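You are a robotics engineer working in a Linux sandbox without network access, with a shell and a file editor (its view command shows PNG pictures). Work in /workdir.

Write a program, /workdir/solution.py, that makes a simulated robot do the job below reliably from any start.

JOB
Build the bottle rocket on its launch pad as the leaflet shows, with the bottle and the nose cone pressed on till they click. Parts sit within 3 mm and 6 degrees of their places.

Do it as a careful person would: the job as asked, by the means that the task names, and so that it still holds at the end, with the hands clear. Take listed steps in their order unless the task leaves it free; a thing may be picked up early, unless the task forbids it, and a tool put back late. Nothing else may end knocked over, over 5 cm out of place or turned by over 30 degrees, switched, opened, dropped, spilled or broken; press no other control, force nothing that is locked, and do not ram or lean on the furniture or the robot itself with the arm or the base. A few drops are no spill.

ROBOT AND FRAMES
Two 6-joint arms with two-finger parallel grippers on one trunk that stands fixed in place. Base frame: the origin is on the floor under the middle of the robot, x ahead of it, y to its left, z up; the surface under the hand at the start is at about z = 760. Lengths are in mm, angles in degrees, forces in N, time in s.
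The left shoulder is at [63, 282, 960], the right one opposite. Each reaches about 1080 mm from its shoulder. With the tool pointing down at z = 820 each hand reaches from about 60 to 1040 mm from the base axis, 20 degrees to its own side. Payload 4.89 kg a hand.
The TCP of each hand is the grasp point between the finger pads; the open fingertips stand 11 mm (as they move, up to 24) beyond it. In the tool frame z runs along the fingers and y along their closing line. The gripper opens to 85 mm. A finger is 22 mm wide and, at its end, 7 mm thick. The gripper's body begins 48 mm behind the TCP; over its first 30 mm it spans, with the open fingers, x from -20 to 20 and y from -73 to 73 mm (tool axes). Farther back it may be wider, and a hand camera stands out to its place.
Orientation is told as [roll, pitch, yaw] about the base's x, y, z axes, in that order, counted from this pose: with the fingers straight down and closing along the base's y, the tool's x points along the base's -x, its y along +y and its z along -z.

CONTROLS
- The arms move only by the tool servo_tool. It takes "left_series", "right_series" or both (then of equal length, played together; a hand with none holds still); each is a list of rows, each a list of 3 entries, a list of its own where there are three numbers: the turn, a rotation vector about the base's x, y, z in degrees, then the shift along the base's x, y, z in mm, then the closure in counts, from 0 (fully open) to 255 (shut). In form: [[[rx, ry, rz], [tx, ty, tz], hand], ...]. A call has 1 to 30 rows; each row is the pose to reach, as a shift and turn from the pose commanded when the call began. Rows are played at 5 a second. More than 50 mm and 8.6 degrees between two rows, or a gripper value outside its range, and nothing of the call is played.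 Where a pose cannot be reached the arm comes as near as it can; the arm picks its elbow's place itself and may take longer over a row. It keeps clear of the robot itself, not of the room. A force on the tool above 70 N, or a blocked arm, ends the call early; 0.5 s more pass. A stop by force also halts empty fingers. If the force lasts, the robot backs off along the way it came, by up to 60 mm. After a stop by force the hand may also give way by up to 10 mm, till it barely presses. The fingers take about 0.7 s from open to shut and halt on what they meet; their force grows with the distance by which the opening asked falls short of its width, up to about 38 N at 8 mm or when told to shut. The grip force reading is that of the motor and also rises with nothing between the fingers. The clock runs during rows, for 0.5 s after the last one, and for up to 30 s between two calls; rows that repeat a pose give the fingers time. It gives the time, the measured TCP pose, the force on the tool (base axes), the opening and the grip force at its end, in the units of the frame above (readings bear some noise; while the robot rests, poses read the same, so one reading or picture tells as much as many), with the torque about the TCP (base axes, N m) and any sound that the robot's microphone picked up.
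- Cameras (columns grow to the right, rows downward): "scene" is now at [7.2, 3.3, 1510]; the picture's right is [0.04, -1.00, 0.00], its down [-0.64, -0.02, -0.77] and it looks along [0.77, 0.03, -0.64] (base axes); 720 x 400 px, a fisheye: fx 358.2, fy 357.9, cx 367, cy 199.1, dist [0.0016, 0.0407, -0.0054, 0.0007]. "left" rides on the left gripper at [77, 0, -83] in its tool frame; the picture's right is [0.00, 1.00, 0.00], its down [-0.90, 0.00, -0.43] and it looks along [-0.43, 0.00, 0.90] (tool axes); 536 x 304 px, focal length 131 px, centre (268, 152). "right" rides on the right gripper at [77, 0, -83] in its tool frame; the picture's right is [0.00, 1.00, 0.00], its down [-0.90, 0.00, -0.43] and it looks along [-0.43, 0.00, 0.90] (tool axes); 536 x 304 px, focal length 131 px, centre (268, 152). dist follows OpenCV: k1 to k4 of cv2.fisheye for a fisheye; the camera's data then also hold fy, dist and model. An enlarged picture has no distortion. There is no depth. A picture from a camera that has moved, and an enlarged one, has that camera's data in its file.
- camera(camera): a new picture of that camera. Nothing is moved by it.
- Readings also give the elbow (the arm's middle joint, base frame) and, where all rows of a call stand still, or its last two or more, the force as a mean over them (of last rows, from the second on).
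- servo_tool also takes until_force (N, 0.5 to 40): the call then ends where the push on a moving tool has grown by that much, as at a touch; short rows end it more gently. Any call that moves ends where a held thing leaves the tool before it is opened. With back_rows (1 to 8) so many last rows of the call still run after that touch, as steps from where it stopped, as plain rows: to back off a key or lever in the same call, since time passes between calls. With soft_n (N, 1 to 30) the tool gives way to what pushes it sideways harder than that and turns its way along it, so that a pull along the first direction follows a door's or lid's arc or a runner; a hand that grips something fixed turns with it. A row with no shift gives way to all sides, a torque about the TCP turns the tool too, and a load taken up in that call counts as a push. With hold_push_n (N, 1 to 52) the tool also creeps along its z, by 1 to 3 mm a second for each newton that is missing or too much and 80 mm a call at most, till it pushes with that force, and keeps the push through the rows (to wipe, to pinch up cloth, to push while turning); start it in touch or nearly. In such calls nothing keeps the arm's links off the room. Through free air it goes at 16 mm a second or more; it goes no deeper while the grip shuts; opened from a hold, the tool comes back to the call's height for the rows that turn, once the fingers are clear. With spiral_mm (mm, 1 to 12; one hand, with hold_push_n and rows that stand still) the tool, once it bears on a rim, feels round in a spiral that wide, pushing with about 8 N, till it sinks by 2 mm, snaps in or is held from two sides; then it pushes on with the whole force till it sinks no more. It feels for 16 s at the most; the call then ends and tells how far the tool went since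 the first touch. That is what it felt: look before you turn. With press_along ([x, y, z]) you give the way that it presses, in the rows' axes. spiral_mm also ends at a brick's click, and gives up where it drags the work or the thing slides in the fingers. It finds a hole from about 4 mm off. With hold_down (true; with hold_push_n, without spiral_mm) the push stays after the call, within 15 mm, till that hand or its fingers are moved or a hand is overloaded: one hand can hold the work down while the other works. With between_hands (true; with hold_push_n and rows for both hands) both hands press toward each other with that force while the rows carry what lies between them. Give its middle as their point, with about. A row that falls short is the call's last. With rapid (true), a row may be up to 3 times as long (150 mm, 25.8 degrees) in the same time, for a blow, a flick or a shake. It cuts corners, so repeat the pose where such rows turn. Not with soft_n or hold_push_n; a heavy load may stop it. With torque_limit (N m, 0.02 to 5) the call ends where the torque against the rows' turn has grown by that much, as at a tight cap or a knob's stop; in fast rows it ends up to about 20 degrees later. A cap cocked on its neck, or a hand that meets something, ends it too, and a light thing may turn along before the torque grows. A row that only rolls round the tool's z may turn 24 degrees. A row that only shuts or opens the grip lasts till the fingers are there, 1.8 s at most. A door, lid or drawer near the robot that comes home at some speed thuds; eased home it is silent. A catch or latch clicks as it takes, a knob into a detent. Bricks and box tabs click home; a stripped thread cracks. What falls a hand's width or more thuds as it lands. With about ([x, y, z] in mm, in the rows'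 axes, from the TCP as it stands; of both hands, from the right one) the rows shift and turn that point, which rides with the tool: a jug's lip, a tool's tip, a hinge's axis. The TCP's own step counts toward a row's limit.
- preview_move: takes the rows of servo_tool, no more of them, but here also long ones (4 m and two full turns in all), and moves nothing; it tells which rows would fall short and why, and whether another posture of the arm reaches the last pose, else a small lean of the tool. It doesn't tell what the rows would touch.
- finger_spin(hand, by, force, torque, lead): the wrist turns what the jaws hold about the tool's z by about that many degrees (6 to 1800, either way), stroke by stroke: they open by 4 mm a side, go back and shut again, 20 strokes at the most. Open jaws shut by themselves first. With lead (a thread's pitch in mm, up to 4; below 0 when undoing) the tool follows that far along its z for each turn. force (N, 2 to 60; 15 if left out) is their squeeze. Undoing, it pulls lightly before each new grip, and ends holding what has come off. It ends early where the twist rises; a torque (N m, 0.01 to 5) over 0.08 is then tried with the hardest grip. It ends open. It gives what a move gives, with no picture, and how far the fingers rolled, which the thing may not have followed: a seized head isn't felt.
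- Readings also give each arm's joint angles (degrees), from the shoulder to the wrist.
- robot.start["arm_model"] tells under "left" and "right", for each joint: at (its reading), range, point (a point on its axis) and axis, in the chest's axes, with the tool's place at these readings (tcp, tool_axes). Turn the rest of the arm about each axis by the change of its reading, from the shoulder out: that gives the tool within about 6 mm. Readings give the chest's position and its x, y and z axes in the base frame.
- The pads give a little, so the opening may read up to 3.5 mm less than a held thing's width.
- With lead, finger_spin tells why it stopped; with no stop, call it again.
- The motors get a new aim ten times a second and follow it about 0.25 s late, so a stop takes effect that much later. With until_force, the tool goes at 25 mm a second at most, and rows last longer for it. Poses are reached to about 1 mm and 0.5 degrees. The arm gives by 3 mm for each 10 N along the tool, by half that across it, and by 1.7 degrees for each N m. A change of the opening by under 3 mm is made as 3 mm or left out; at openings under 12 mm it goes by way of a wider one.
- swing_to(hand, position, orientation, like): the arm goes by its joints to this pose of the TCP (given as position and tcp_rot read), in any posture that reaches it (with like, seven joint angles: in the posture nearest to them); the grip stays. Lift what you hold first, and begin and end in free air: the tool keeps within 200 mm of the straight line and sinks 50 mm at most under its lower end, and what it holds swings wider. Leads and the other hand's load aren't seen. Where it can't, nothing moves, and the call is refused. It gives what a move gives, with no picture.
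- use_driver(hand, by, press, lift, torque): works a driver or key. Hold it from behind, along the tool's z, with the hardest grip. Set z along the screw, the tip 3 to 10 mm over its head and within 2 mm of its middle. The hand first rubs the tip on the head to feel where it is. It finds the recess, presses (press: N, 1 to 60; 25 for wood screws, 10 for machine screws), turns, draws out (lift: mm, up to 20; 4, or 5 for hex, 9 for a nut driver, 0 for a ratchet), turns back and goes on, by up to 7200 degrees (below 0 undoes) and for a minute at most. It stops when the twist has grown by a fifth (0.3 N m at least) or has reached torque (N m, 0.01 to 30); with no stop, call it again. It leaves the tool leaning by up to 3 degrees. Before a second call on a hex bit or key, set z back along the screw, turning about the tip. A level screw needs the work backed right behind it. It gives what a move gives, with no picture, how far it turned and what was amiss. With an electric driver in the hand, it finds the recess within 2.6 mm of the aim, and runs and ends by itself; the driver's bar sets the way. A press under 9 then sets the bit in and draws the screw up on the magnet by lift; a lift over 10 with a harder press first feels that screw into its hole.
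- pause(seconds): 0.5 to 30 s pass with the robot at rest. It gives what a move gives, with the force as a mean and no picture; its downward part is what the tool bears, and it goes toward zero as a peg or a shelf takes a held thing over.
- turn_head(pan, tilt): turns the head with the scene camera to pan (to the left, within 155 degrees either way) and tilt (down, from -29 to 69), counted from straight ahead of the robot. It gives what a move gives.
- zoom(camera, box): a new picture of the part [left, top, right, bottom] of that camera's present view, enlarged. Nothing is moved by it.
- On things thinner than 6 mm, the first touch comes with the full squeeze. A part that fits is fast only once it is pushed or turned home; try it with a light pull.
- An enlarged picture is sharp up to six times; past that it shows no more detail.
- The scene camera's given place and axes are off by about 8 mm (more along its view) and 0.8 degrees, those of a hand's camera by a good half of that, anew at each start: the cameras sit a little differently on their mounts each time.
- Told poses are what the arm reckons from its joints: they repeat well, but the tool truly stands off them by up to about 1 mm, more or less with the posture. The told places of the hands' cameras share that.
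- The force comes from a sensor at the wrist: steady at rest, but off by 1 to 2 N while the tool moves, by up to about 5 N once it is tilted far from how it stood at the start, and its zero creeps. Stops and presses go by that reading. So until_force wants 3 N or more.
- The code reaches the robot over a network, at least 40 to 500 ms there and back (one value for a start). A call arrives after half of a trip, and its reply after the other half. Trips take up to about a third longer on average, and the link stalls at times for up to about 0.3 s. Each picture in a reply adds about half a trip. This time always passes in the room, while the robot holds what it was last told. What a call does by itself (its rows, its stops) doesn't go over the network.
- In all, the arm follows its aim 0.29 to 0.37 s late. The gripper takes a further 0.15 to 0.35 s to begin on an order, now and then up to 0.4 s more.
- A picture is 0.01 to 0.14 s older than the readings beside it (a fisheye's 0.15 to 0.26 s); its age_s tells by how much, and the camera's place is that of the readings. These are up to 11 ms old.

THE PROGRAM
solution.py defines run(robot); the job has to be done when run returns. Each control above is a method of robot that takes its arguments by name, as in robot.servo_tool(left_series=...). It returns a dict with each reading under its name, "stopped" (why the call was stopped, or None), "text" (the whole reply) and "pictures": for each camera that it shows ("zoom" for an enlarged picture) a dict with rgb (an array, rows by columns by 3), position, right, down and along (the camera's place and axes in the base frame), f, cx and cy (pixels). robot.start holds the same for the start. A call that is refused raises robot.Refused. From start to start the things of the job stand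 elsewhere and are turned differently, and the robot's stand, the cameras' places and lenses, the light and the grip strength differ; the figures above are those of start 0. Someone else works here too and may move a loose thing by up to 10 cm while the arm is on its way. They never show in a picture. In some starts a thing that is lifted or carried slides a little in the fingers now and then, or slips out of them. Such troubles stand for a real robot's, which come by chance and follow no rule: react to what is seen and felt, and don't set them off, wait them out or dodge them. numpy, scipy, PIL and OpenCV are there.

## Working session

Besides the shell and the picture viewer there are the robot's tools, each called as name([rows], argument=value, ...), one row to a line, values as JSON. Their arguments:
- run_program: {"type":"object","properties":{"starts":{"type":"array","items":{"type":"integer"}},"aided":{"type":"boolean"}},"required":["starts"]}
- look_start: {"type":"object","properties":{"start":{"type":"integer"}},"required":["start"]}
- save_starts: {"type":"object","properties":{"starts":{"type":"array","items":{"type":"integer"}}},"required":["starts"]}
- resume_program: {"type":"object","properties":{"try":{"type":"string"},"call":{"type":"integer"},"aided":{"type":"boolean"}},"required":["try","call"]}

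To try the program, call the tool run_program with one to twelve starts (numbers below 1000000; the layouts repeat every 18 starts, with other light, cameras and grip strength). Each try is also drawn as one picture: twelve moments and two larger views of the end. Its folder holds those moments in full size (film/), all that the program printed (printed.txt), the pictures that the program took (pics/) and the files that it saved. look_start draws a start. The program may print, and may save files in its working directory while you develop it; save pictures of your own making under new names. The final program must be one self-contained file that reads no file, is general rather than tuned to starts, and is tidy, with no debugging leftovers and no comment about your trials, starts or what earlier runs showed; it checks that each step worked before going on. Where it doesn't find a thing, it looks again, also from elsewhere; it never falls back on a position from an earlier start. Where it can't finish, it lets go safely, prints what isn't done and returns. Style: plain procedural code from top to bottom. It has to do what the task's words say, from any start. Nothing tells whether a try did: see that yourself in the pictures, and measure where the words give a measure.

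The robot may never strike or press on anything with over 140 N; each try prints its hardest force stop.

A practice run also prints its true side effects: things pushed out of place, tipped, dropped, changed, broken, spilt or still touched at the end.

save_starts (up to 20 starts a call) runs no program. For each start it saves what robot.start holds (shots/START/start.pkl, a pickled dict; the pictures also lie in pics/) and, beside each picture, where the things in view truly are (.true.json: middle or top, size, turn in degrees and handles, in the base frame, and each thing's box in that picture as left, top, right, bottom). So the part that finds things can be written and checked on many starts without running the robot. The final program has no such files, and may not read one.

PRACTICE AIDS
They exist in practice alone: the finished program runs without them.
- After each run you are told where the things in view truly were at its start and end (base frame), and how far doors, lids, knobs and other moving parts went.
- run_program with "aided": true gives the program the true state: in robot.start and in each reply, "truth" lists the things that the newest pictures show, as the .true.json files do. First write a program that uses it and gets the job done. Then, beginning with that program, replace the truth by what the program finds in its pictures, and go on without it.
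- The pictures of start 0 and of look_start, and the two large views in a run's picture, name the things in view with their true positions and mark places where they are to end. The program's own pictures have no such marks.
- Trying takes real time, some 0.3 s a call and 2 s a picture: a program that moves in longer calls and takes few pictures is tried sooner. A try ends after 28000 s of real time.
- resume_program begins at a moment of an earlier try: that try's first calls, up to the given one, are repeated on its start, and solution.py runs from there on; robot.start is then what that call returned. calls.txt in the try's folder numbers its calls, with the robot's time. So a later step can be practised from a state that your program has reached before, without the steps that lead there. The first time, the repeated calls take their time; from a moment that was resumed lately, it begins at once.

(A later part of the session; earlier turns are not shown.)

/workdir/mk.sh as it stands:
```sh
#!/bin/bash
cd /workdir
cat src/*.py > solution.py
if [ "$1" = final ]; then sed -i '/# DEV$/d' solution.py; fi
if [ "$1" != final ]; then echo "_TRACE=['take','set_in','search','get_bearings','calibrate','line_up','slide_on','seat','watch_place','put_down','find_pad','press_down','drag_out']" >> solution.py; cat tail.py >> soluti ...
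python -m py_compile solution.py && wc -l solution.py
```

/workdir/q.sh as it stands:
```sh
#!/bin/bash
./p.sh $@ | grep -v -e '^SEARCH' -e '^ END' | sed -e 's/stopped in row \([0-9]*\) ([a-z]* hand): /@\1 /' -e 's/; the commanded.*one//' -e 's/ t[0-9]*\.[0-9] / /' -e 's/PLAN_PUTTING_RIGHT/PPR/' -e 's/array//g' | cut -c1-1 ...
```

View /workdir/o1.png

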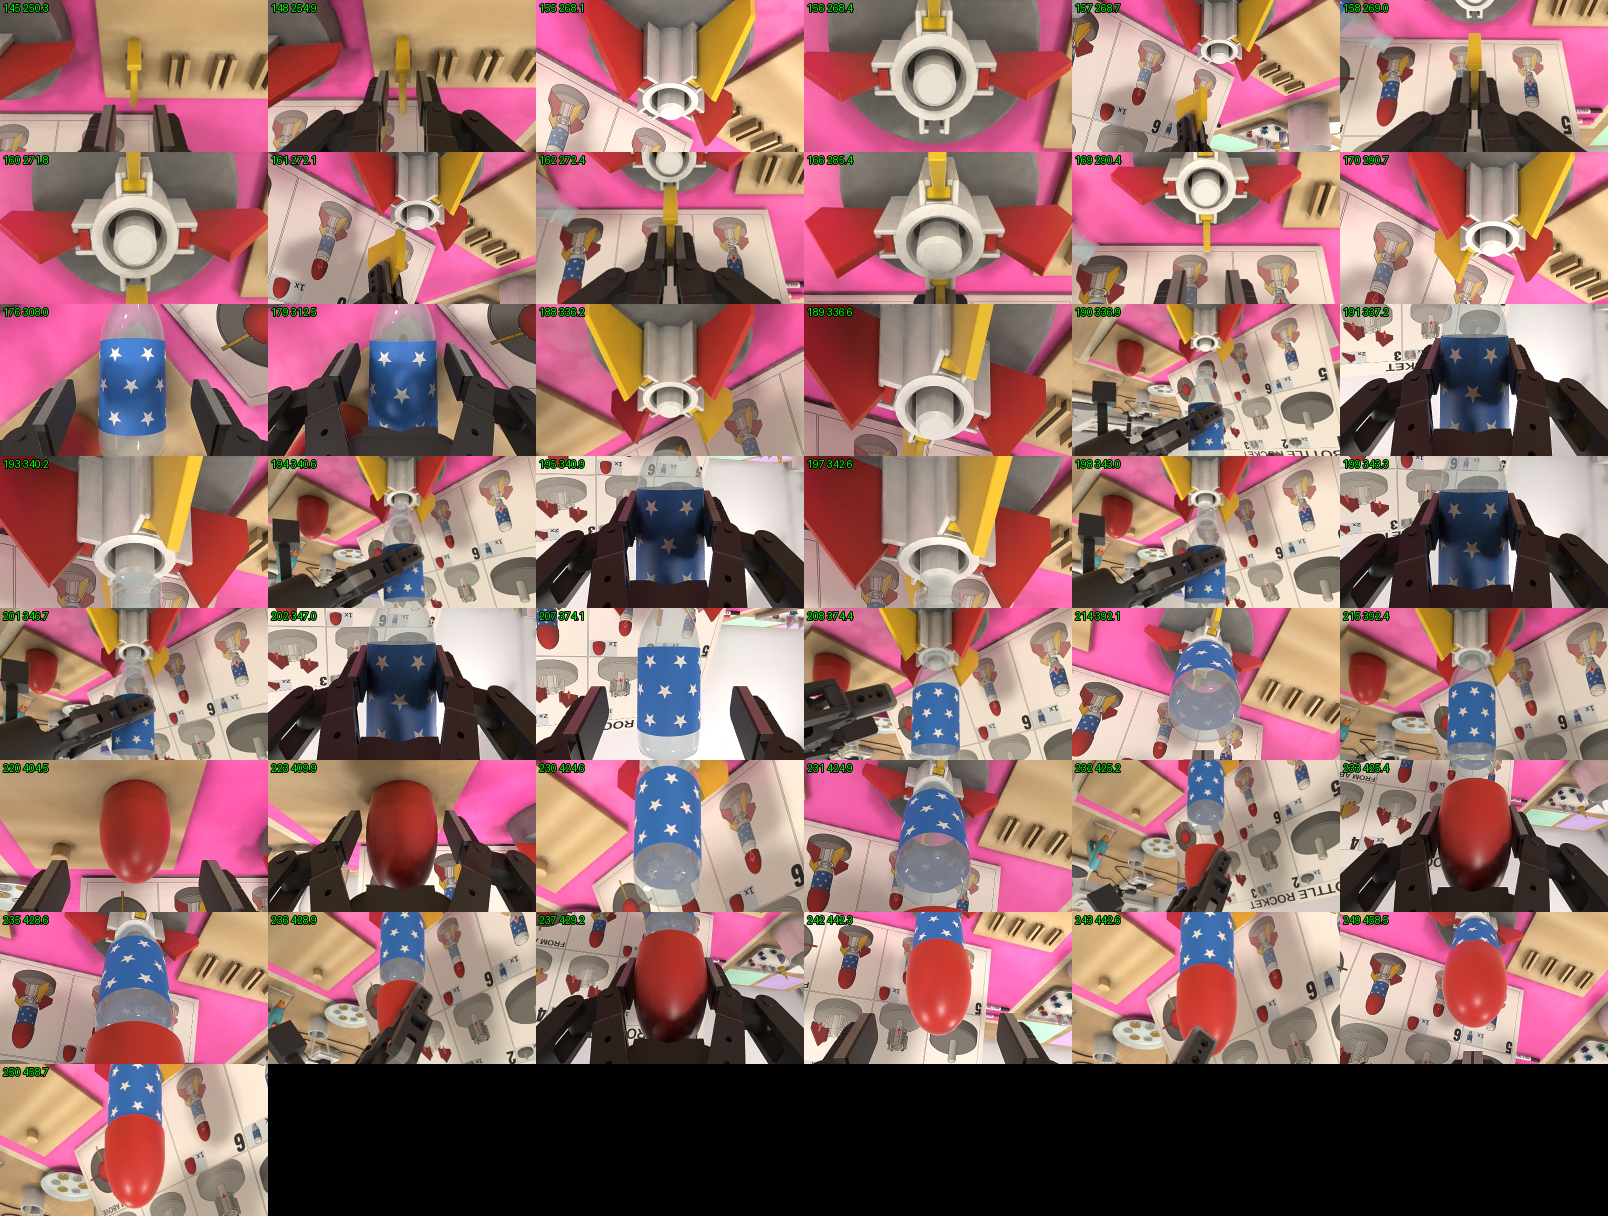

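View /workdir/o2.png

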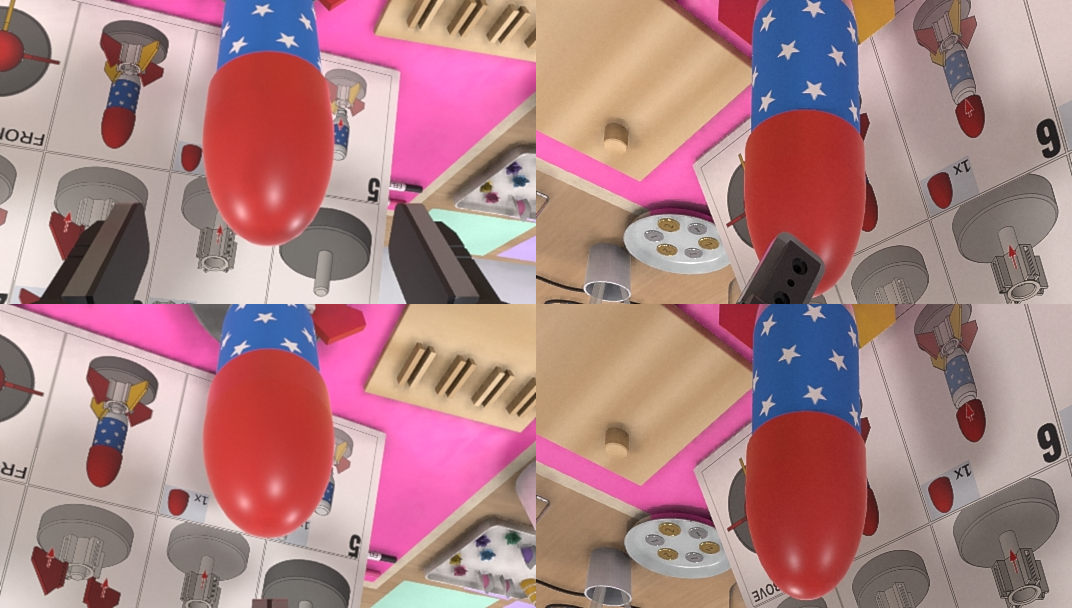

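```bash
cd /workdir && ./mk.sh && cat p.sh | head -20; sed -n 195,210p runs/057_start111/calls.txt
```

```text
1741 solution.py
#!/bin/bash
# p.sh run from to
d=$(ls -d runs/$1* | head -1)
sed -e 's/; the commanded pose now lies.*got//' -e 's/the force on the tool changed by as much as was asked/TOUCH/' -e "s/{'until_force': \([0-9.]*\)}/u\1/" -e 's/  */ /g' -e 's/, /,/g' $d/printed.txt | grep -v '^\s*$' | awk -v a=${2:-0} -v b=${3:-9999} '{ if (match($0,/#[0-9]+/)) n=substr($0,RSTART+1,RLENGTH-1)+0; if (n>=a && n<=b) print }'
195 340.9 s zoom
196 342.5 s servo_tool
197 342.6 s zoom
198 343.0 s zoom
199 343.3 s zoom
200 346.6 s servo_tool
201 346.7 s zoom
202 347.0 s zoom
203 366.3 s servo_tool
204 369.1 s servo_tool
205 371.3 s servo_tool
206 373.9 s servo_tool
207 374.1 s zoom
208 374.4 s zoom
209 378.7 s servo_tool
210 381.7 s servo_tool
```

run_program(starts=[111,106], aided=true)

```text
start 111: the program ran to its end; ended at 467 s after 256 calls; force stops 0; side effects: none; picture: runs/058_start111/film.png
truly, at the start (base frame, mm): launch pad middle [819.0, -22.0, 802.0], turned -83.0 degrees; fin collar middle [772.0, 214.0, 791.0], turned -106.0 degrees; rocket fin middle [852.0, 215.0, 800.0], turned 0.0 degrees; rocket fin middle [852.0, 175.0, 800.0], turned 0.0 degrees; rocket fin middle [852.0, 135.0, 800.0], turned 0.0 degrees; rocket fin middle [852.0, 95.0, 800.0], turned 0.0 degrees; rocket bottle middle [866.0, -199.0, 794.0], turned 144.0 degrees; nose cone middle [776.0, -223.0, 805.0], turned -91.0 degrees; short bottle sleeve middle [775.0, 355.0, 804.0], turned -90.0 degrees; rocket second parts board middle [807.0, -261.0, 772.0], turned -91.0 degrees; rocket first parts board middle [810.0, 155.0, 770.0], turned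 -90.0 degrees; glue gun switch middle [815.0, -466.0, 846.0], turned to -12.0 degrees (shut -12.0, open 12.0); tall bottle sleeve middle [775.0, 485.0, 817.0], turned -90.0 degrees; plain bank tube middle [905.0, 360.0, 810.0], turned -90.0 degrees; hot glue stick middle [815.0, -536.0, 865.0], turned 0.0 degrees; hot glue gun middle [815.0, -496.0, 815.0], turned 90.0 degrees
truly, at the end (base frame, mm): launch pad middle [817.0, -23.0, 802.0], turned -80.0 degrees; fin collar middle [817.0, -23.0, 812.0], turned -86.0 degrees; rocket fin middle [814.0, 24.0, 824.0], turned 94.0 degrees; rocket fin middle [770.0, -26.0, 824.0], turned -176.0 degrees; rocket fin middle [820.0, -71.0, 824.0], turned -86.0 degrees; rocket fin middle [865.0, -20.0, 824.0], turned 4.0 degrees; rocket bottle middle [817.0, -23.0, 892.0], turned -133.0 degrees; nose cone middle [817.0, -23.0, 979.0], turned -75.0 degrees; short bottle sleeve middle [775.0, 355.0, 804.0], turned -90.0 degrees; tall bottle sleeve middle [775.0, 485.0, 817.0], turned -90.0 degrees; glue gun switch middle [815.0, -466.0, 846.0], turned to -12.0 degrees (shut -12.0, open 12.0); rocket second parts board middle [807.0, -261.0, 772.0], turned -91.0 degrees; hot glue gun middle [815.0, -496.0, 815.0], turned 90.0 degrees; rocket first parts board middle [810.0, 155.0, 770.0], turned -90.0 degrees; plain bank tube middle [905.0, 360.0, 810.0], turned -90.0 degrees
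truly, parts that move: glue gun switch turns from -12 (shut) to 12 (open) degrees: -12 at the start, -12 to -12 on the way, -12 at the end; glue gun trigger slides from 0 (shut) to 10 (open) mm: -0 at the start, -0 to -0 on the way, -0 at the end
                                                                                                                                                                                                                                                                                                                                                                                                                                                                                                                                                                                                                                                                                                                                                                                                                                                                                                                                                                                                                                                                                                                                                                                                                                                                                                                                                                                                                                                                                                                                                                                                                                                                                                                                                                                                                                                                                                                                                                                                                                                                                                                                                                                                                                        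                                                                                                                                                                                                                                                                                                     END ['cone'] 256 yel7#128 spiral#203 snap#212 snap#251

start 106: the program ran to its end; ended at 418 s after 245 calls; force stops 0; side effects: none; picture: runs/058_start106/film.png
truly, at the start (base frame, mm): launch pad middle [746.0, 123.0, 802.0], turned -97.0 degrees; fin collar middle [717.0, 305.0, 791.0], turned -90.0 degrees; rocket fin middle [802.0, 365.0, 800.0], turned 0.0 degrees; rocket fin middle [802.0, 325.0, 800.0], turned 0.0 degrees; rocket fin middle [802.0, 285.0, 800.0], turned 0.0 degrees; rocket fin middle [802.0, 245.0, 800.0], turned 0.0 degrees; rocket bottle middle [798.0, -59.0, 794.0], turned 170.0 degrees; nose cone middle [724.0, -72.0, 805.0], turned -94.0 degrees; short bottle sleeve middle [725.0, 505.0, 804.0], turned -90.0 degrees; tall bottle sleeve middle [725.0, 635.0, 817.0], turned -90.0 degrees; rocket second parts board middle [753.0, -112.0, 772.0], turned -94.0 degrees; hot glue stick middle [765.0, -386.0, 865.0], turned 0.0 degrees; plain bank tube middle [855.0, 510.0, 810.0], turned -90.0 degrees; rocket first parts board middle [760.0, 305.0, 770.0], turned -90.0 degrees; hot glue gun middle [765.0, -346.0, 815.0], turned 90.0 degrees; slotted card lid middle [855.0, 640.0, 767.0], turned -90.0 degrees
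truly, at the end (base frame, mm): launch pad middle [746.0, 123.0, 802.0], turned -97.0 degrees; fin collar middle [746.0, 123.0, 812.0], turned -91.0 degrees; rocket fin middle [747.0, 170.0, 824.0], turned 89.0 degrees; rocket fin middle [698.0, 123.0, 824.0], turned 179.0 degrees; rocket fin middle [746.0, 75.0, 824.0], turned -91.0 degrees; rocket fin middle [794.0, 122.0, 824.0], turned -1.0 degrees; rocket bottle middle [746.0, 123.0, 892.0], turned -102.0 degrees; nose cone middle [746.0, 123.0, 979.0], turned -79.0 degrees; hot glue gun middle [765.0, -346.0, 815.0], turned 90.0 degrees; short bottle sleeve middle [725.0, 505.0, 804.0], turned -90.0 degrees; rocket first parts board middle [760.0, 305.0, 770.0], turned -90.0 degrees; rocket second parts board middle [744.0, -109.0, 772.0], turned -93.0 degrees; hot glue stick middle [877.0, -345.0, 813.0], turned 61.0 degrees; tall bottle sleeve middle [725.0, 635.0, 817.0], turned -90.0 degrees; hot plate switch middle [669.0, -653.0, 782.0], turned to -12.0 degrees (shut -12.0, open 12.0); hot glue stick middle [895.0, -376.0, 813.0], turned 180.0 degrees
truly, parts that move: hot plate switch turns from -12 (shut) to 12 (open) degrees: -12 at the start, -12 to -12 on the way, -12 at the end; glue gun switch turns from -12 (shut) to 12 (open) degrees: -12 at the start, -12 to -12 on the way, -12 at the end; glue gun trigger slides from 0 (shut) to 10 (open) mm: -0 at the start, -0 to -0 on the way, -0 at the end
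                                                                                                                                                                                                                                                                                                                                                                                                                                                                                                                                                                                                                                                                                                                                                                                                                                                                                                                                                                                                                                                                                                                                                                                                                                                                                                                                                                                                                                                                                                                                                                                                                                                                                                                                                                                                                                                                                                                                                                                                                                                                                                                                                                                                                                                                                                                                                                                                                                                                                                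                                                       END ['cone'] 245 bot11#187 snap#205 snap#240
```

```bash
cd /workdir && ./q.sh 058_start111 172 216; echo; ./q.sh 058_start106 165 200 | head -60
```

```text
 #172 r n5 p[740.5,-98.5,964.3] r[0.0,-33.1,45.0] F[0.3,-0.3,-1.1] w71.1/0 
 #173 r n24 p[828.7,-228.0,883.0] r[8.4,31.0,-113.7] F[0.0,0.4,-0.9] w71.1/0 
 #174 r n3 p[835.1,-239.4,876.0] r[0.5,32.2,-128.8] F[0.1,0.9,-0.7] w71.1/0 
 #175 r n5 u6 p[847.9,-224.2,846.5] r[-0.1,32.1,-129.0] F[0.0,-0.2,-0.6] w71.1/0 
 see#176 bottle [ 912.1 -142.9 796.8 49.6 91.4] moved[-2.1 -0.1 -2.4] share 0.99 err[-0.3 -0.8 1. 0. ] tilt92
 #177 r n2 p[847.0,-223.9,843.3] r[0.1,31.6,-129.4] F[-0.1,-0.3,-0.5] w71.1/0 
 #178 r n11 u5 p[862.3,-203.0,802.6] r[-0.4,31.4,-129.2] F[-0.2,-0.2,-0.4] w71.1/0 
 see#179 bottle [ 910.7 -144.4 793.6 -125.5 89.5] moved[-1.3 -1.6 -3.2] share 0.92 err[-1.7 -2.4 0.2 0. ] tilt92
 #180 r n3 u5 p[861.0,-205.4,802.5] r[0.3,29.6,-128.9] F[0.2,0.1,-0.7] w71.1/0 
 #181 r n5 p[861.1,-205.4,802.5] r[0.3,29.6,-128.9] F[0.4,-0.1,-1.0] w50.5/4 
 #182 r n14 p[861.1,-205.5,827.5] r[0.4,29.6,-128.9] F[0.1,0.3,-1.2] w50.5/3 
 #183 r n5 p[861.1,-205.5,827.4] r[0.3,29.6,-128.9] F[0.1,0.4,-1.5] w49.8/11 
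 #184 r n4 p[860.8,-205.7,862.2] r[0.3,29.6,-128.9] F[0.2,0.2,-1.5] w49.8/11 
TAKE right bottle 52.8 -> True
 #185 r n26 p[812.1,-23.4,963.4] r[1.2,-60.1,19.0] F[1.5,0.0,-0.4] w49.8/12 
 #186 l n5 p[520.5,330.1,1000.2] r[-0.1,0.0,0.1] F[0.0,-0.2,1.1] w85.1/0 
 #187 l n12 p[718.2,79.5,1024.6] r[-0.2,-53.0,-44.9] F[-0.1,-0.3,0.4] w85.1/0 
 see#188 collar [817.7 -19.3 788.9 0.3 0.2] moved[-1.1 1.5 -0.4] share 0.54 err[-1.3 1.6 -0.6 0.3] tilt0
 see#188 collar [817.7 -19.3 788.8 0.3 0.2] moved[ 0. -0. -0.] share 0.54 err[-1.2 1.6 -0.7 0.3] tilt0
WATCH_PLACE bottle -> True
 see#189 collar [821.5 -20.8 789.7 0.7 0.3] moved[ 3.8 -1.4 0.9] share 0.68 err[2.5 0.1 0.2 0.7] tilt0
 see#189 collar [821.5 -20.8 789.9 0.6 0.3] moved[-0. -0. 0.1] share 0.69 err[2.5 0.1 0.4 0.6] tilt0
 see#190 collar [819.2 -20.4 787.9 0.6 0.3] moved[-2.3 0.4 -2. ] share 0.62 err[ 0.2 0.5 -1.6 0.6] tilt0
 held#191 bottle [818.2 -19.7 882.7 20.1 2.3] moved[-1.1 0.1 -2.6] share 0.55 err[2.1 0.4 1.1 0. ] tilt2
 #192 r n8 u5 p[811.8,-25.5,932.8] r[-0.3,-62.4,21.2] F[1.6,0.0,-0.7] w49.8/10 
 see#193 collar [821.5 -20.3 790.1 1. 0.5] moved[-0.1 0.5 0.2] share 0.44 err[2.4 0.5 0.6 1. ] tilt0
 see#193 collar [821.4 -20.3 790.2 0.9 0.6] moved[-0. -0. 0.1] share 0.45 err[2.3 0.5 0.7 0.9] tilt0
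 see#194 collar [818.9 -20. 788. 0.9 0.6] moved[-2.5 0.3 -2.2] share 0.60 err[-0.2 0.8 -1.5 0.9] tilt0
 held#195 bottle [820.4 -22.3 851.7 21. 0.5] moved[-0.9 -0.7 -0.4] share 0.52 err[1.7 0.2 0.2 0. ] tilt0
 #196 r n2 u5 p[812.1,-24.7,932.7] r[1.3,-63.1,19.8] F[1.4,0.3,-1.1] w49.8/11 
 see#197 collar [821.4 -20.4 790.4 0.9 0.7] moved[-0. -0. 0.2] share 0.53 err[2.3 0.4 0.9 0.9] tilt0
 see#197 collar [821.4 -20.3 790.4 0.9 0.8] moved[0. 0. 0.] share 0.53 err[2.3 0.4 0.9 0.9] tilt0
 see#198 collar [818.9 -19.8 788. 0.9 0.8] moved[-2.5 0.5 -2.4] share 0.57 err[-0.3 0.9 -1.5 0.9] tilt0
 held#199 bottle [821.4 -20.1 851.7 21. 0.6] moved[0.2 0.1 0. ] share 0.51 err[2.1 0.2 0.2 0. ] tilt1
LINE_UP bottle 20 -> True
 #200 r n26 u5 p[811.9,-24.8,924.6] r[1.3,-63.0,19.8] F[1.5,-0.2,-1.4] w49.8/11 @11 TOUCH 
 see#201 collar [819. -19.8 787.9 0.9 0.8] moved[-2.4 0.5 -2.5] share 0.59 err[-0.1 0.9 -1.6 0.9] tilt0
 held#202 bottle [821.3 -20.1 843.8 21. 0.8] moved[0.2 0.1 0.2] share 0.51 err[1.8 1. 0.3 0. ] tilt1
 #203 r n3 {'hold_push_n': 8,'spiral_mm': 4,'press_along': [0,0,-1]} p[808.5,-27.7,893.3] r[1.3,-64.3,18.9] F[5.6,-0.8,7.2] w49.8/11 {'the right tool went since the first
 #204 r n10 u6.0 p[808.3,-26.9,888.8] r[1.1,-64.6,19.1] F[2.5,-0.4,1.9] w49.8/12 @10 TOUCH 
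SLIDE_ON bottle 20 -> True
 #205 r n5 p[808.3,-27.0,887.9] r[1.1,-64.6,19.1] F[1.9,-0.1,-0.5] w70.7/0 
 #206 r n8 p[748.8,-49.2,917.9] r[1.1,-64.6,19.1] F[2.0,0.4,-1.1] w70.7/0 
SET_IN bottle -> True
SITS bottle [-0.6 -0.7 -0.8] [-0.3 0.8 0. ] 0.58
 #209 r n16 p[824.5,-20.6,1021.3] r[0.1,-10.0,19.8] F[0.0,-0.3,-0.5] w70.7/0 
 #210 r n5 p[824.4,-20.5,1021.6] r[0.1,-10.1,19.8] F[-0.3,-0.3,-0.2] w0.0/19 
 #211 r n21 u4 p[823.9,-21.1,992.4] r[0.1,-10.1,19.8] F[0.0,-0.1,0.6] w0.0/23 @18 TOUCH 
 #212 r n29 u21 p[824.0,-21.0,991.2] r[0.0,-10.1,20.3] F[-0.6,-0.3,2.8] w0.0/22 @20 TOUCH {'heard': 'snap'}
 #213 r n5 p[824.2,-21.4,1020.5] r[0.0,-10.1,19.8] F[0.1,-0.2,-0.9] w0.0/19 
PRESS_DOWN bottle -> None
SITS bottle [ 1. 1.4 -2. ] [ 1. -1.1 0. ] 0.55
SEAT bottle -> True
 #216 l n12 p[519.7,329.3,999.9] r[-0.3,-0.1,-0.2] F[-0.6,-0.6,1.0] w85.1/0 
PLAN_STEP right cone -> (([ 0.,0.,28.]),25)

 #167 l n13 p[520.3,330.5,999.3] r[-0.1,-0.1,-0.2] F[0.1,0.3,0.5] w22.7/0 
PLAN_STEP right bottle -> (([ -7.3,2.7,132.5]),60)
 #168 r n5 p[670.6,46.4,1004.3] r[0.1,-53.0,45.0] F[0.3,-0.5,1.4] w71.1/0 
 #169 r n24 p[798.2,-160.6,873.0] r[-17.8,33.1,-107.7] F[0.1,0.4,-0.6] w71.1/0 
 #170 r n2 p[803.0,-168.2,867.3] r[-23.5,29.8,-114.8] F[0.3,0.9,-0.7] w71.1/0 
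 #171 r n5 u6 p[797.1,-148.6,839.8] r[-23.5,29.8,-114.7] F[0.7,-0.3,0.3] w71.1/0 
 see#172 bottle [814.6 11.9 794.9 81.4 91.3] moved[-2.7 1.6 -2.2] share 0.84 err[-0.5 -0.6 -0.7 0. ] tilt92
 #173 r n2 p[795.4,-145.3,838.1] r[-23.2,29.4,-115.1] F[0.9,0.2,-0.1] w71.1/0 
 #174 r n11 u5 p[786.8,-118.3,800.7] r[-23.0,29.3,-114.6] F[0.4,-1.6,2.1] w71.1/0 
 see#175 bottle [814.8 11.9 794.7 83.7 90.9] moved[ 0.3 0. -0.3] share 1.00 err[-0.1 -0.6 -0.4 0. ] tilt92
 #176 r n2 u5 p[786.5,-117.5,800.6] r[-22.8,28.7,-114.6] F[0.9,-1.8,3.8] w71.7/1 
 #177 r n5 p[786.8,-117.8,801.4] r[-23.1,29.1,-114.8] F[0.7,-0.6,5.2] w52.1/5 
 #178 r n14 p[786.4,-116.9,823.0] r[-23.6,29.0,-115.0] F[0.7,0.5,-0.8] w52.1/5 
 #179 r n5 p[786.2,-117.0,824.0] r[-23.6,29.0,-115.0] F[1.2,0.1,-1.1] w50.4/14 
 #180 r n4 p[786.2,-116.9,858.3] r[-23.6,29.0,-115.0] F[0.4,0.5,-1.4] w50.4/14 
TAKE right bottle 52.8 -> True
 #181 r n29 p[739.9,118.3,1018.9] r[-0.6,-60.4,30.1] F[-0.4,-0.1,1.5] w50.4/14 
 #182 l n5 p[520.3,330.3,999.5] r[-0.1,-0.1,-0.2] F[0.2,-0.1,0.4] w85.1/0 
 #183 l n10 p[670.4,198.6,985.1] r[0.1,-42.8,-45.0] F[-2.6,2.0,0.4] w85.1/0 
 see#184 collar [747.2 121.5 790.2 -0.6 0.2] moved[ 0.4 -1.2 0.3] share 0.59 err[ 1.1 -0.5 0.7 -0.6] tilt0
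 see#184 collar [747.2 121.5 790.2 -0.6 0.2] moved[-0. 0. 0.] share 0.59 err[ 1.1 -0.5 0.7 -0.6] tilt0
WATCH_PLACE bottle -> True
 see#185 collar [748.4 122.4 790.2 -0.9 0.2] moved[ 1.2 0.9 -0. ] share 0.83 err[ 2.3 0.4 0.7 -0.9] tilt0
 see#185 collar [748.4 122.4 790.2 -0.9 0.2] moved[ 0. 0. -0.] share 0.83 err[ 2.3 0.5 0.7 -0.9] tilt0
 see#186 collar [747.4 121.5 790.5 -0.9 0.2] moved[-1. -0.9 0.2] share 0.67 err[ 1.3 -0.4 1. -0.9] tilt0
 held#187 bottle [757.2 118. 882.9 49.6 4.1] moved[ 9.4 -3.9 -3.5] share 0.76 err[1.5 0.3 0.2 0. ] tilt6
 #188 r n7 u5 p[738.7,119.1,988.5] r[5.7,-58.2,24.6] F[0.7,0.0,1.8] w50.4/14 
 see#189 collar [747.9 122.3 790.2 -0.8 0.3] moved[-0.5 -0.1 -0. ] share 0.68 err[ 1.8 0.3 0.7 -0.8] tilt0
 see#189 collar [747.9 122.3 790.2 -0.8 0.3] moved[ 0. 0. -0.] share 0.68 err[ 1.8 0.3 0.7 -0.8] tilt0
 see#190 collar [747.2 121.6 790.2 -0.8 0.3] moved[-0.7 -0.7 0.1] share 0.64 err[ 1.1 -0.4 0.7 -0.8] tilt0
 held#191 bottle [748.9 121.9 852. 49.5 1.3] moved[ 0.9 -1.2 0.2] share 0.94 err[ 1.5 -0.1 0.5 0. ] tilt2
 #192 r n2 u5 p[739.7,118.1,988.5] r[7.3,-57.5,22.7] F[0.8,-0.4,1.7] w50.4/14 
 see#193 collar [747.8 122.4 790. -0.9 0.3] moved[-0.1 0.1 -0.2] share 0.68 err[ 1.7 0.4 0.5 -0.9] tilt0
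 see#193 collar [747.9 122.4 790. -0.9 0.3] moved[ 0. 0. -0.] share 0.68 err[ 1.7 0.4 0.5 -0.9] tilt0
 see#194 collar [747.3 121.6 790.3 -0.9 0.3] moved[-0.6 -0.8 0.3] share 0.64 err[ 1.1 -0.4 0.8 -0.9] tilt0
 held#195 bottle [747.8 121.7 851.9 49. 0.6] moved[ 0.3 -0.5 0.1] share 0.95 err[ 1.5 0.4 -0.6 0. ] tilt1
LINE_UP bottle 50 -> True
 #196 r n26 u5 p[739.6,117.6,959.3] r[8.2,-57.7,22.0] F[0.7,0.1,1.8] w50.4/13 
 #197 r n21 u6.0 p[739.5,117.7,955.8] r[8.1,-58.1,22.1] F[1.2,0.2,3.2] w50.4/13 @10 TOUCH 
SLIDE_ON bottle 50 -> True
 #198 r n5 p[739.5,117.7,955.8] r[8.1,-58.1,22.1] F[1.0,0.2,2.1] w71.1/0 
 #199 r n8 p[688.5,85.6,991.7] r[8.1,-58.1,22.1] F[1.0,0.2,1.8] w71.1/0 
SET_IN bottle -> True
SITS bottle [ 0.2 0.1 -0.1] [-0.1 0. 0. ] 0.83
. END ['cone'] 245 bot11#187 snap#205 snap#240
```

```bash
cd /workdir && ./mk.sh final && cmp solution.py solution_v8.py && echo same
```

```text
1644 solution.py
same
```

look_start(start=107)

```text
time_s: 0.0
left_position: [671.3, 441.2, 1066.6]
left_tcp_rot: [0.0, 0.1, 0.0]
left_force: [0.0, 0.0, 0.0]
left_wrist_torque: [0.0, 0.0, 0.0]
left_grip_width: 85.3
left_gripper_force: 0.1
left_joint angles: [-14.6, 15.0, 0.0, 84.1, 99.0, 90.0, -14.6]
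left_elbow: [168.1, 440.7, 1371.0]
right_position: [629.6, -230.5, 1066.4]
right_tcp_rot: [0.0, 0.0, 0.0]
right_force: [0.0, 0.0, 0.0]
right_wrist_torque: [0.0, 0.0, 0.0]
right_grip_width: 85.3
right_gripper_force: 0.0
right_joint angles: [5.5, 13.4, 0.0, 86.1, 99.5, 90.0, 5.6]
right_elbow: [156.9, -404.0, 1373.2]
chest position: [-0.1, -0.1, 960.0]
chest axes: [[1.0, -0.0002, 0.0], [0.0002, 1.0, 0.0], [0.0, 0.0, 1.0]]
head pan, tilt: [13.7, 59.2]
pictures: runs/059_start107/pics/000_scene.png, runs/059_start107/pics/000_right.png, runs/059_start107/pics/000_left.png
```

View /workdir/runs/059_start107/pics/000_scene.png

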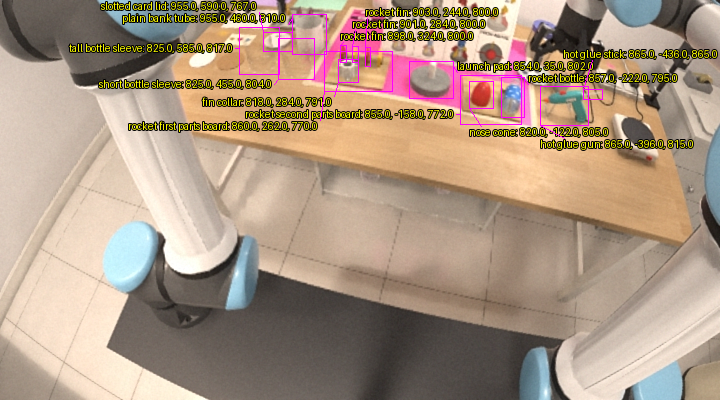

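View /workdir/runs/059_start107/pics/000_left.png

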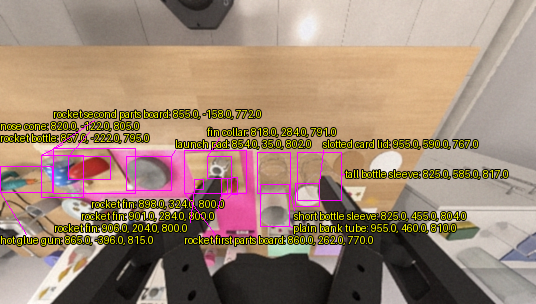

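```bash
cd /workdir && ls runs/059_start107 runs/059_start107/pics; ls shots | head -30; python - <<'EOF'
import json,glob
f=sorted(glob.glob('shots/17/pics/*scene*.true.json'))
print(f); print(open(f[0]).read()[:1800])
EOF
```

```text
runs/059_start107:
pics

runs/059_start107/pics:
000_left.json
000_left.png
000_right.json
000_right.png
000_scene.json
000_scene.png
0
1
10
11
12
13
14
15
16
17
2
3
4
5
6
7
8
9
['shots/17/pics/000_scene.true.json']
{"time_s": 0.0, "things": [{"name": "launch pad", "centre": [854.0, 35.0, 802.0], "size": [124.0, 124.0, 85.0], "yaw": -107.0, "tilt": 0, "foot_top_z": [760.0, 845.0], "box": [372, 75, 412, 112]}, {"name": "fin collar", "centre": [818.0, 284.0, 791.0], "size": [59.0, 59.0, 45.0], "yaw": -164.0, "tilt": 0, "foot_top_z": [769.0, 814.0], "box": [299, 81, 321, 105]}, {"name": "rocket fin", "centre": [898.0, 324.0, 800.0], "size": [53.0, 10.0, 62.0], "yaw": 4.0, "tilt": 0, "foot_top_z": [769.0, 831.0], "box": [300, 70, 306, 87]}, {"name": "rocket fin", "centre": [901.0, 284.0, 800.0], "size": [53.0, 10.0, 62.0], "yaw": 4.0, "tilt": 0, "foot_top_z": [769.0, 831.0]}, {"name": "rocket fin", "centre": [903.0, 244.0, 800.0], "size": [53.0, 10.0, 62.0], "yaw": 4.0, "tilt": 0, "foot_top_z": [769.0, 831.0], "box": [324, 68, 330, 87]}, {"name": "rocket fin", "centre": [906.0, 204.0, 800.0], "size": [53.0, 10.0, 62.0], "yaw": 4.0, "tilt": 0, "foot_top_z": [769.0, 831.0]}, {"name": "rocket bottle", "centre": [857.0, -222.0, 795.0], "size": [52.0, 52.0, 147.0], "yaw": 81.0, "tilt": 90, "foot_top_z": [766.0, 823.0], "box": [462, 80, 484, 119]}, {"name": "nose cone", "centre": [820.0, -122.0, 805.0], "size": [57.0, 57.0, 72.0], "yaw": -86.0, "tilt": 0, "foot_top_z": [769.0, 841.0], "box": [431, 89, 452, 114]}, {"name": "glue gun switch", "centre":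 [865.0, -366.0, 846.0], "moves": "turns", "axis": [-1.0, 0.0, 0.0], "pivot": [865.0, -366.0, 846.0], "now": -12.0, "shut_open": [-12.0, 12.0]}, {"name": "short bottle sleeve", "centre": [825.0, 455.0, 804.0], "size": [92.0, 92.0, 88.0], "yaw": -90.0, "tilt": 0, "foot_top_z": [760.0, 848.0], "box": [240, 66, 277, 108]}, {"name": "hot glue stick", "centre": [865.0, -436.0, 865.0], "size": [7.0, 7.0, 100.0], "yaw": 0.0, "tilt": 60, "foot_top_z": [8
```

run_program(starts=[116,117,118,119,120,121])

```text
start 116: the program ran to its end; ended at 457 s after 239 calls; force stops 0; side effects: none; picture: runs/060_start116/film.png
truly, at the start (base frame, mm): launch pad middle [679.0, -49.0, 802.0], turned -90.0 degrees; fin collar middle [828.0, 198.0, 782.0], turned 2.0 degrees; rocket fin middle [709.0, 222.0, 800.0], turned 6.0 degrees; rocket fin middle [714.0, 182.0, 800.0], turned 6.0 degrees; rocket fin middle [718.0, 143.0, 800.0], turned 6.0 degrees; rocket fin middle [722.0, 103.0, 800.0], turned 6.0 degrees; rocket bottle middle [707.0, -317.0, 794.0], turned 49.0 degrees; nose cone middle [678.0, -217.0, 805.0], turned -89.0 degrees; glue gun switch middle [715.0, -466.0, 846.0], turned to -12.0 degrees (shut -12.0, open 12.0); short bottle sleeve middle [675.0, 355.0, 804.0], turned -90.0 degrees; rocket second parts board middle [711.0, -254.0, 772.0], turned -89.0 degrees; hot glue stick middle [715.0, -536.0, 865.0], turned 0.0 degrees; hot glue gun middle [715.0, -496.0, 815.0], turned 90.0 degrees; rocket first parts board middle [674.0, 158.0, 770.0], turned -84.0 degrees; hot glue stick middle [827.0, -495.0, 813.0], turned 61.0 degrees; tall bottle sleeve middle [675.0, 485.0, 817.0], turned -90.0 degrees
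truly, at the end (base frame, mm): launch pad middle [679.0, -49.0, 802.0], turned -90.0 degrees; fin collar middle [678.0, -49.0, 812.0], turned 0.0 degrees; rocket fin middle [679.0, -1.0, 824.0], turned 90.0 degrees; rocket fin middle [631.0, -49.0, 824.0], turned 180.0 degrees; rocket fin middle [678.0, -97.0, 824.0], turned -90.0 degrees; rocket fin middle [726.0, -49.0, 824.0], turned 0.0 degrees; rocket bottle middle [678.0, -49.0, 892.0], turned -131.0 degrees; nose cone middle [678.0, -49.0, 979.0], turned -73.0 degrees; short bottle sleeve middle [675.0, 355.0, 804.0], turned -90.0 degrees; glue gun switch middle [715.0, -466.0, 846.0], turned to -12.0 degrees (shut -12.0, open 12.0); tall bottle sleeve middle [675.0, 485.0, 817.0], turned -90.0 degrees; rocket second parts board middle [711.0, -254.0, 772.0], turned -89.0 degrees; hot glue stick middle [715.0, -536.0, 865.0], turned 0.0 degrees; hot glue gun middle [715.0, -496.0, 815.0], turned 90.0 degrees; glue gun trigger middle [715.0, -505.0, 804.0], slid to -0.0 (shut 0.0, open 10.0); rocket first parts board middle [674.0, 158.0, 770.0], turned -84.0 degrees
truly, parts that move: glue gun switch turns from -12 (shut) to 12 (open) degrees: -12 at the start, -12 to -12 on the way, -12 at the end; glue gun trigger slides from 0 (shut) to 10 (open) mm: -0 at the start, -0 to -0 on the way, -0 at the end
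The rocket is built.

start 117: the program ran to its end; ended at 593 s after 287 calls; force stops 0; side effects: none; picture: runs/060_start117/film.png
truly, at the start (base frame, mm): launch pad middle [810.0, 50.0, 802.0], turned -90.0 degrees; fin collar middle [765.0, 187.0, 791.0], turned -59.0 degrees; rocket fin middle [850.0, 329.0, 800.0], turned -1.0 degrees; rocket fin middle [849.0, 289.0, 800.0], turned -1.0 degrees; rocket fin middle [848.0, 249.0, 800.0], turned -1.0 degrees; rocket fin middle [847.0, 209.0, 800.0], turned -1.0 degrees; rocket bottle middle [857.0, -105.0, 794.0], turned -119.0 degrees; nose cone middle [778.0, -117.0, 805.0], turned -90.0 degrees; glue gun switch middle [815.0, -366.0, 846.0], turned to -12.0 degrees (shut -12.0, open 12.0); rocket second parts board middle [810.0, -155.0, 772.0], turned -90.0 degrees
truly, at the end (base frame, mm): launch pad middle [810.0, 50.0, 802.0], turned -90.0 degrees; fin collar middle [810.0, 50.0, 812.0], turned -89.0 degrees; rocket fin middle [809.0, 98.0, 824.0], turned 91.0 degrees; rocket fin middle [762.0, 49.0, 824.0], turned -179.0 degrees; rocket fin middle [811.0, 2.0, 824.0], turned -89.0 degrees; rocket fin middle [857.0, 51.0, 824.0], turned 1.0 degrees; rocket bottle middle [810.0, 50.0, 892.0], turned -142.0 degrees; nose cone middle [810.0, 50.0, 979.0], turned -73.0 degrees; glue gun switch middle [815.0, -366.0, 846.0], turned to -12.0 degrees (shut -12.0, open 12.0); hot glue stick middle [815.0, -436.0, 865.0], turned 0.0 degrees; short bottle sleeve middle [775.0, 455.0, 804.0], turned -90.0 degrees; hot glue gun middle [815.0, -396.0, 815.0], turned 90.0 degrees; rocket first parts board middle [803.0, 271.0, 770.0], turned -91.0 degrees; tall bottle sleeve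 middle [775.0, 585.0, 817.0], turned -90.0 degrees; rocket second parts board middle [810.0, -155.0, 772.0], turned -90.0 degrees
truly, parts that move: glue gun switch turns from -12 (shut) to 12 (open) degrees: -12 at the start, -12 to -12 on the way, -12 at the end; glue gun trigger slides from 0 (shut) to 10 (open) mm: -0 at the start, -0 to -0 on the way, -0 at the end
The yellow fin has slipped out of the fingers.
The rocket is built.

start 118: the program ran to its end; ended at 528 s after 308 calls; force stops 0; side effects: none; picture: runs/060_start118/film.png
truly, at the start (base frame, mm): launch pad middle [771.0, -43.0, 802.0], turned -97.0 degrees; fin collar middle [767.0, 155.0, 791.0], turned -90.0 degrees; rocket fin middle [852.0, 215.0, 800.0], turned 0.0 degrees; rocket fin middle [852.0, 175.0, 800.0], turned 0.0 degrees; rocket fin middle [852.0, 135.0, 800.0], turned 0.0 degrees; rocket fin middle [852.0, 95.0, 800.0], turned 0.0 degrees; rocket bottle middle [771.0, -316.0, 795.0], turned 132.0 degrees; nose cone middle [778.0, -217.0, 805.0], turned -90.0 degrees; short bottle sleeve middle [775.0, 355.0, 804.0], turned -90.0 degrees; rocket first parts board middle [810.0, 155.0, 770.0], turned -90.0 degrees; tall bottle sleeve middle [775.0, 485.0, 817.0], turned -90.0 degrees
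truly, at the end (base frame, mm): launch pad middle [771.0, -43.0, 802.0], turned -97.0 degrees; fin collar middle [771.0, -42.0, 812.0], turned -91.0 degrees; rocket fin middle [772.0, 6.0, 824.0], turned 89.0 degrees; rocket fin middle [723.0, -41.0, 824.0], turned 179.0 degrees; rocket fin middle [770.0, -90.0, 824.0], turned -91.0 degrees; rocket fin middle [819.0, -43.0, 824.0], turned -1.0 degrees; rocket bottle middle [771.0, -42.0, 892.0], turned 178.0 degrees; nose cone middle [771.0, -42.0, 979.0], turned -47.0 degrees; short bottle sleeve middle [775.0, 355.0, 804.0], turned -90.0 degrees; tall bottle sleeve middle [775.0, 485.0, 817.0], turned -90.0 degrees; glue gun switch middle [815.0, -466.0, 846.0], turned to -12.0 degrees (shut -12.0, open 12.0); rocket second parts board middle [810.0, -255.0, 772.0], turned -90.0 degrees; hot glue stick middle [815.0, -536.0, 865.0], turned 0.0 degrees; hot glue gun middle [815.0, -496.0, 815.0], turned 90.0 degrees; glue gun trigger middle [815.0, -505.0, 804.0], slid to -0.0 (shut 0.0, open 10.0); rocket first parts board middle [810.0, 155.0, 770.0], turned -90.0 degrees
truly, parts that move: glue gun switch turns from -12 (shut) to 12 (open) degrees: -12 at the start, -12 to -12 on the way, -12 at the end; glue gun trigger slides from 0 (shut) to 10 (open) mm: -0 at the start, -0 to -0 on the way, -0 at the end
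The red fin has slipped out of the fingers.
The cone has slipped out of the fingers.
The rocket is built.

start 119: the program ran to its end; ended at 553 s after 299 calls; force stops 0; side effects: none; picture: runs/060_start119/film.png
truly, at the start (base frame, mm): launch pad middle [789.0, 117.0, 802.0], turned -90.0 degrees; fin collar middle [716.0, 266.0, 791.0], turned 101.0 degrees; rocket fin middle [802.0, 346.0, 800.0], turned 1.0 degrees; rocket fin middle [803.0, 306.0, 800.0], turned 1.0 degrees; rocket fin middle [803.0, 266.0, 800.0], turned 1.0 degrees; rocket fin middle [804.0, 226.0, 800.0], turned 1.0 degrees; rocket bottle middle [802.0, -74.0, 794.0], turned -146.0 degrees; nose cone middle [726.0, -94.0, 805.0], turned -90.0 degrees; glue gun switch middle [765.0, -316.0, 846.0], turned to -12.0 degrees (shut -12.0, open 12.0); rocket second parts board middle [758.0, -132.0, 772.0], turned -90.0 degrees; hot glue stick middle [765.0, -386.0, 865.0], turned 0.0 degrees; hot glue gun middle [765.0, -346.0, 815.0], turned 90.0 degrees; rocket first parts board middle [761.0, 286.0, 770.0], turned -89.0 degrees; short bottle sleeve middle [725.0, 505.0, 804.0], turned -90.0 degrees
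truly, at the end (base frame, mm): launch pad middle [790.0, 116.0, 802.0], turned -93.0 degrees; fin collar middle [791.0, 116.0, 812.0], turned 179.0 degrees; rocket fin middle [791.0, 164.0, 824.0], turned 89.0 degrees; rocket fin middle [743.0, 117.0, 824.0], turned 179.0 degrees; rocket fin middle [790.0, 68.0, 824.0], turned -91.0 degrees; rocket fin middle [838.0, 115.0, 824.0], turned -1.0 degrees; rocket bottle middle [791.0, 116.0, 892.0], turned -121.0 degrees; nose cone middle [791.0, 116.0, 979.0], turned -75.0 degrees; hot glue stick middle [765.0, -386.0, 865.0], turned 0.0 degrees; glue gun switch middle [765.0, -316.0, 846.0], turned to -12.0 degrees (shut -12.0, open 12.0); hot glue gun middle [765.0, -346.0, 815.0], turned 90.0 degrees; short bottle sleeve middle [725.0, 505.0, 804.0], turned -90.0 degrees; rocket first parts board middle [761.0, 286.0, 770.0], turned -89.0 degrees; rocket second parts board middle [758.0, -132.0, 772.0], turned -90.0 degrees; hot glue stick middle [877.0, -345.0, 813.0], turned 61.0 degrees; tall bottle sleeve middle [725.0, 635.0, 817.0], turned -90.0 degrees
truly, parts that move: glue gun switch turns from -12 (shut) to 12 (open) degrees: -12 at the start, -12 to -12 on the way, -12 at the end; glue gun trigger slides from 0 (shut) to 10 (open) mm: -0 at the start, -0 to -0 on the way, -0 at the end
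The collar has slipped out of the fingers.
The rocket is built.

start 120: the program ran to its end; ended at 448 s after 256 calls; force stops 0; side effects: none; picture: runs/060_start120/film.png
truly, at the start (base frame, mm): launch pad middle [849.0, -51.0, 802.0], turned -74.0 degrees; fin collar middle [818.0, 140.0, 791.0], turned -87.0 degrees; rocket fin middle [899.0, 205.0, 800.0], turned 3.0 degrees; rocket fin middle [901.0, 165.0, 800.0], turned 3.0 degrees; rocket fin middle [904.0, 125.0, 800.0], turned 3.0 degrees; rocket fin middle [906.0, 85.0, 800.0], turned 3.0 degrees; rocket bottle middle [920.0, -263.0, 795.0], turned 10.0 degrees; nose cone middle [830.0, -238.0, 805.0], turned -94.0 degrees; short bottle sleeve middle [825.0, 355.0, 804.0], turned -90.0 degrees; glue gun switch middle [865.0, -466.0, 846.0], turned to -12.0 degrees (shut -12.0, open 12.0); rocket second parts board middle [860.0, -278.0, 772.0], turned -94.0 degrees; rocket first parts board middle [861.0, 142.0, 770.0], turned -87.0 degrees; hot glue stick middle [865.0, -536.0, 865.0], turned 0.0 degrees; hot glue gun middle [865.0, -496.0, 815.0], turned 90.0 degrees; glue gun trigger middle [865.0, -505.0, 804.0], slid to -0.0 (shut 0.0, open 10.0); tall bottle sleeve middle [825.0, 485.0, 817.0], turned -90.0 degrees
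truly, at the end (base frame, mm): launch pad middle [849.0, -51.0, 802.0], turned -74.0 degrees; fin collar middle [849.0, -51.0, 812.0], turned -90.0 degrees; rocket fin middle [849.0, -3.0, 824.0], turned 90.0 degrees; rocket fin middle [802.0, -52.0, 824.0], turned -180.0 degrees; rocket fin middle [850.0, -99.0, 824.0], turned -90.0 degrees; rocket fin middle [897.0, -51.0, 824.0], turned 0.0 degrees; rocket bottle middle [849.0, -51.0, 892.0], turned 176.0 degrees; nose cone middle [849.0, -51.0, 979.0], turned -79.0 degrees; short bottle sleeve middle [825.0, 355.0, 804.0], turned -90.0 degrees; tall bottle sleeve middle [825.0, 485.0, 817.0], turned -90.0 degrees; glue gun switch middle [865.0, -466.0, 846.0], turned to -12.0 degrees (shut -12.0, open 12.0); rocket second parts board middle [860.0, -278.0, 772.0], turned -94.0 degrees; hot glue gun middle [865.0, -496.0, 815.0], turned 90.0 degrees; glue gun trigger middle [865.0, -505.0, 804.0], slid to -0.0 (shut 0.0, open 10.0)
truly, parts that move: glue gun switch turns from -12 (shut) to 12 (open) degrees: -12 at the start, -12 to -12 on the way, -12 at the end; glue gun trigger slides from 0 (shut) to 10 (open) mm: -0 at the start, -0 to -0 on the way, -0 at the end
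The rocket is built.

start 121: the program ran to its end; ended at 414 s after 244 calls; force stops 0; side effects: none; picture: runs/060_start121/film.png
truly, at the start (base frame, mm): launch pad middle [757.0, -19.0, 802.0], turned -101.0 degrees; fin collar middle [717.0, 205.0, 791.0], turned -90.0 degrees; rocket fin middle [802.0, 265.0, 800.0], turned 0.0 degrees; rocket fin middle [802.0, 225.0, 800.0], turned 0.0 degrees; rocket fin middle [802.0, 185.0, 800.0], turned 0.0 degrees; rocket fin middle [802.0, 145.0, 800.0], turned 0.0 degrees; rocket bottle middle [835.0, -206.0, 794.0], turned 32.0 degrees; nose cone middle [728.0, -167.0, 805.0], turned -90.0 degrees; short bottle sleeve middle [725.0, 405.0, 804.0], turned -90.0 degrees; rocket second parts board middle [760.0, -205.0, 772.0], turned -90.0 degrees; tall bottle sleeve middle [725.0, 535.0, 817.0], turned -90.0 degrees; glue gun switch middle [765.0, -416.0, 846.0], turned to -12.0 degrees (shut -12.0, open 12.0); rocket first parts board middle [760.0, 205.0, 770.0], turned -90.0 degrees; plain bank tube middle [855.0, 410.0, 810.0], turned -90.0 degrees; hot glue stick middle [765.0, -486.0, 865.0], turned 0.0 degrees; hot glue gun middle [765.0, -446.0, 815.0], turned 90.0 degrees
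truly, at the end (base frame, mm): launch pad middle [757.0, -19.0, 802.0], turned -101.0 degrees; fin collar middle [757.0, -19.0, 812.0], turned -92.0 degrees; rocket fin middle [758.0, 29.0, 824.0], turned 88.0 degrees; rocket fin middle [709.0, -18.0, 824.0], turned 178.0 degrees; rocket fin middle [755.0, -67.0, 824.0], turned -92.0 degrees; rocket fin middle [804.0, -20.0, 824.0], turned -2.0 degrees; rocket bottle middle [757.0, -19.0, 892.0], turned -135.0 degrees; nose cone middle [757.0, -19.0, 979.0], turned -92.0 degrees; short bottle sleeve middle [725.0, 405.0, 804.0], turned -90.0 degrees; glue gun switch middle [765.0, -416.0, 846.0], turned to -12.0 degrees (shut -12.0, open 12.0); hot glue gun middle [765.0, -446.0, 815.0], turned 90.0 degrees; tall bottle sleeve middle [725.0, 535.0, 817.0], turned -90.0 degrees; rocket second parts board middle [760.0, -205.0, 772.0], turned -90.0 degrees; rocket first parts board middle [760.0, 205.0, 770.0], turned -90.0 degrees; plain bank tube middle [855.0, 410.0, 810.0], turned -90.0 degrees; hot glue stick middle [877.0, -445.0, 813.0], turned 61.0 degrees
truly, parts that move: glue gun switch turns from -12 (shut) to 12 (open) degrees: -12 at the start, -12 to -12 on the way, -12 at the end; glue gun trigger slides from 0 (shut) to 10 (open) mm: -0 at the start, -0 to -0 on the way, -0 at the end
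The rocket is built.
```

```bash
cd /workdir && cmp solution.py solution_v8.py && echo same; grep -c "" solution.py; grep -n -i "DEV\|report\|truth\|_TRACE\|open(" solution.py; grep -l slipped runs/05[67]_*/printed.txt runs/060_*/printed.txt | wc -l; cat runs/05[67]_*/printed.txt runs/060_*/printed.txt | sort | uniq -c; python - <<'EOF'
import glob,cv2,numpy as np
ims=[]
for d in sorted(glob.glob('runs/060_*')):
    im=cv2.imread(sorted(glob.glob(d+'/film/*.png'))[-1]); im=cv2.resize(im,(720,400),interpolation=cv2.INTER_CUBIC)
    cv2.putText(im,d[9:],(4,16),0,.55,(0,0,255),2); ims.append(im)
cv2.imwrite('o.png',np.vstack([np.hstack(ims[i:i+2]) for i in range(0,6,2)]))
EOF
```

```text
same
1644
8
      2 The collar has slipped out of the fingers.
      1 The cone has slipped out of the fingers.
      4 The red fin has slipped out of the fingers.
     30 The rocket is built.
      2 The yellow fin has slipped out of the fingers.
```

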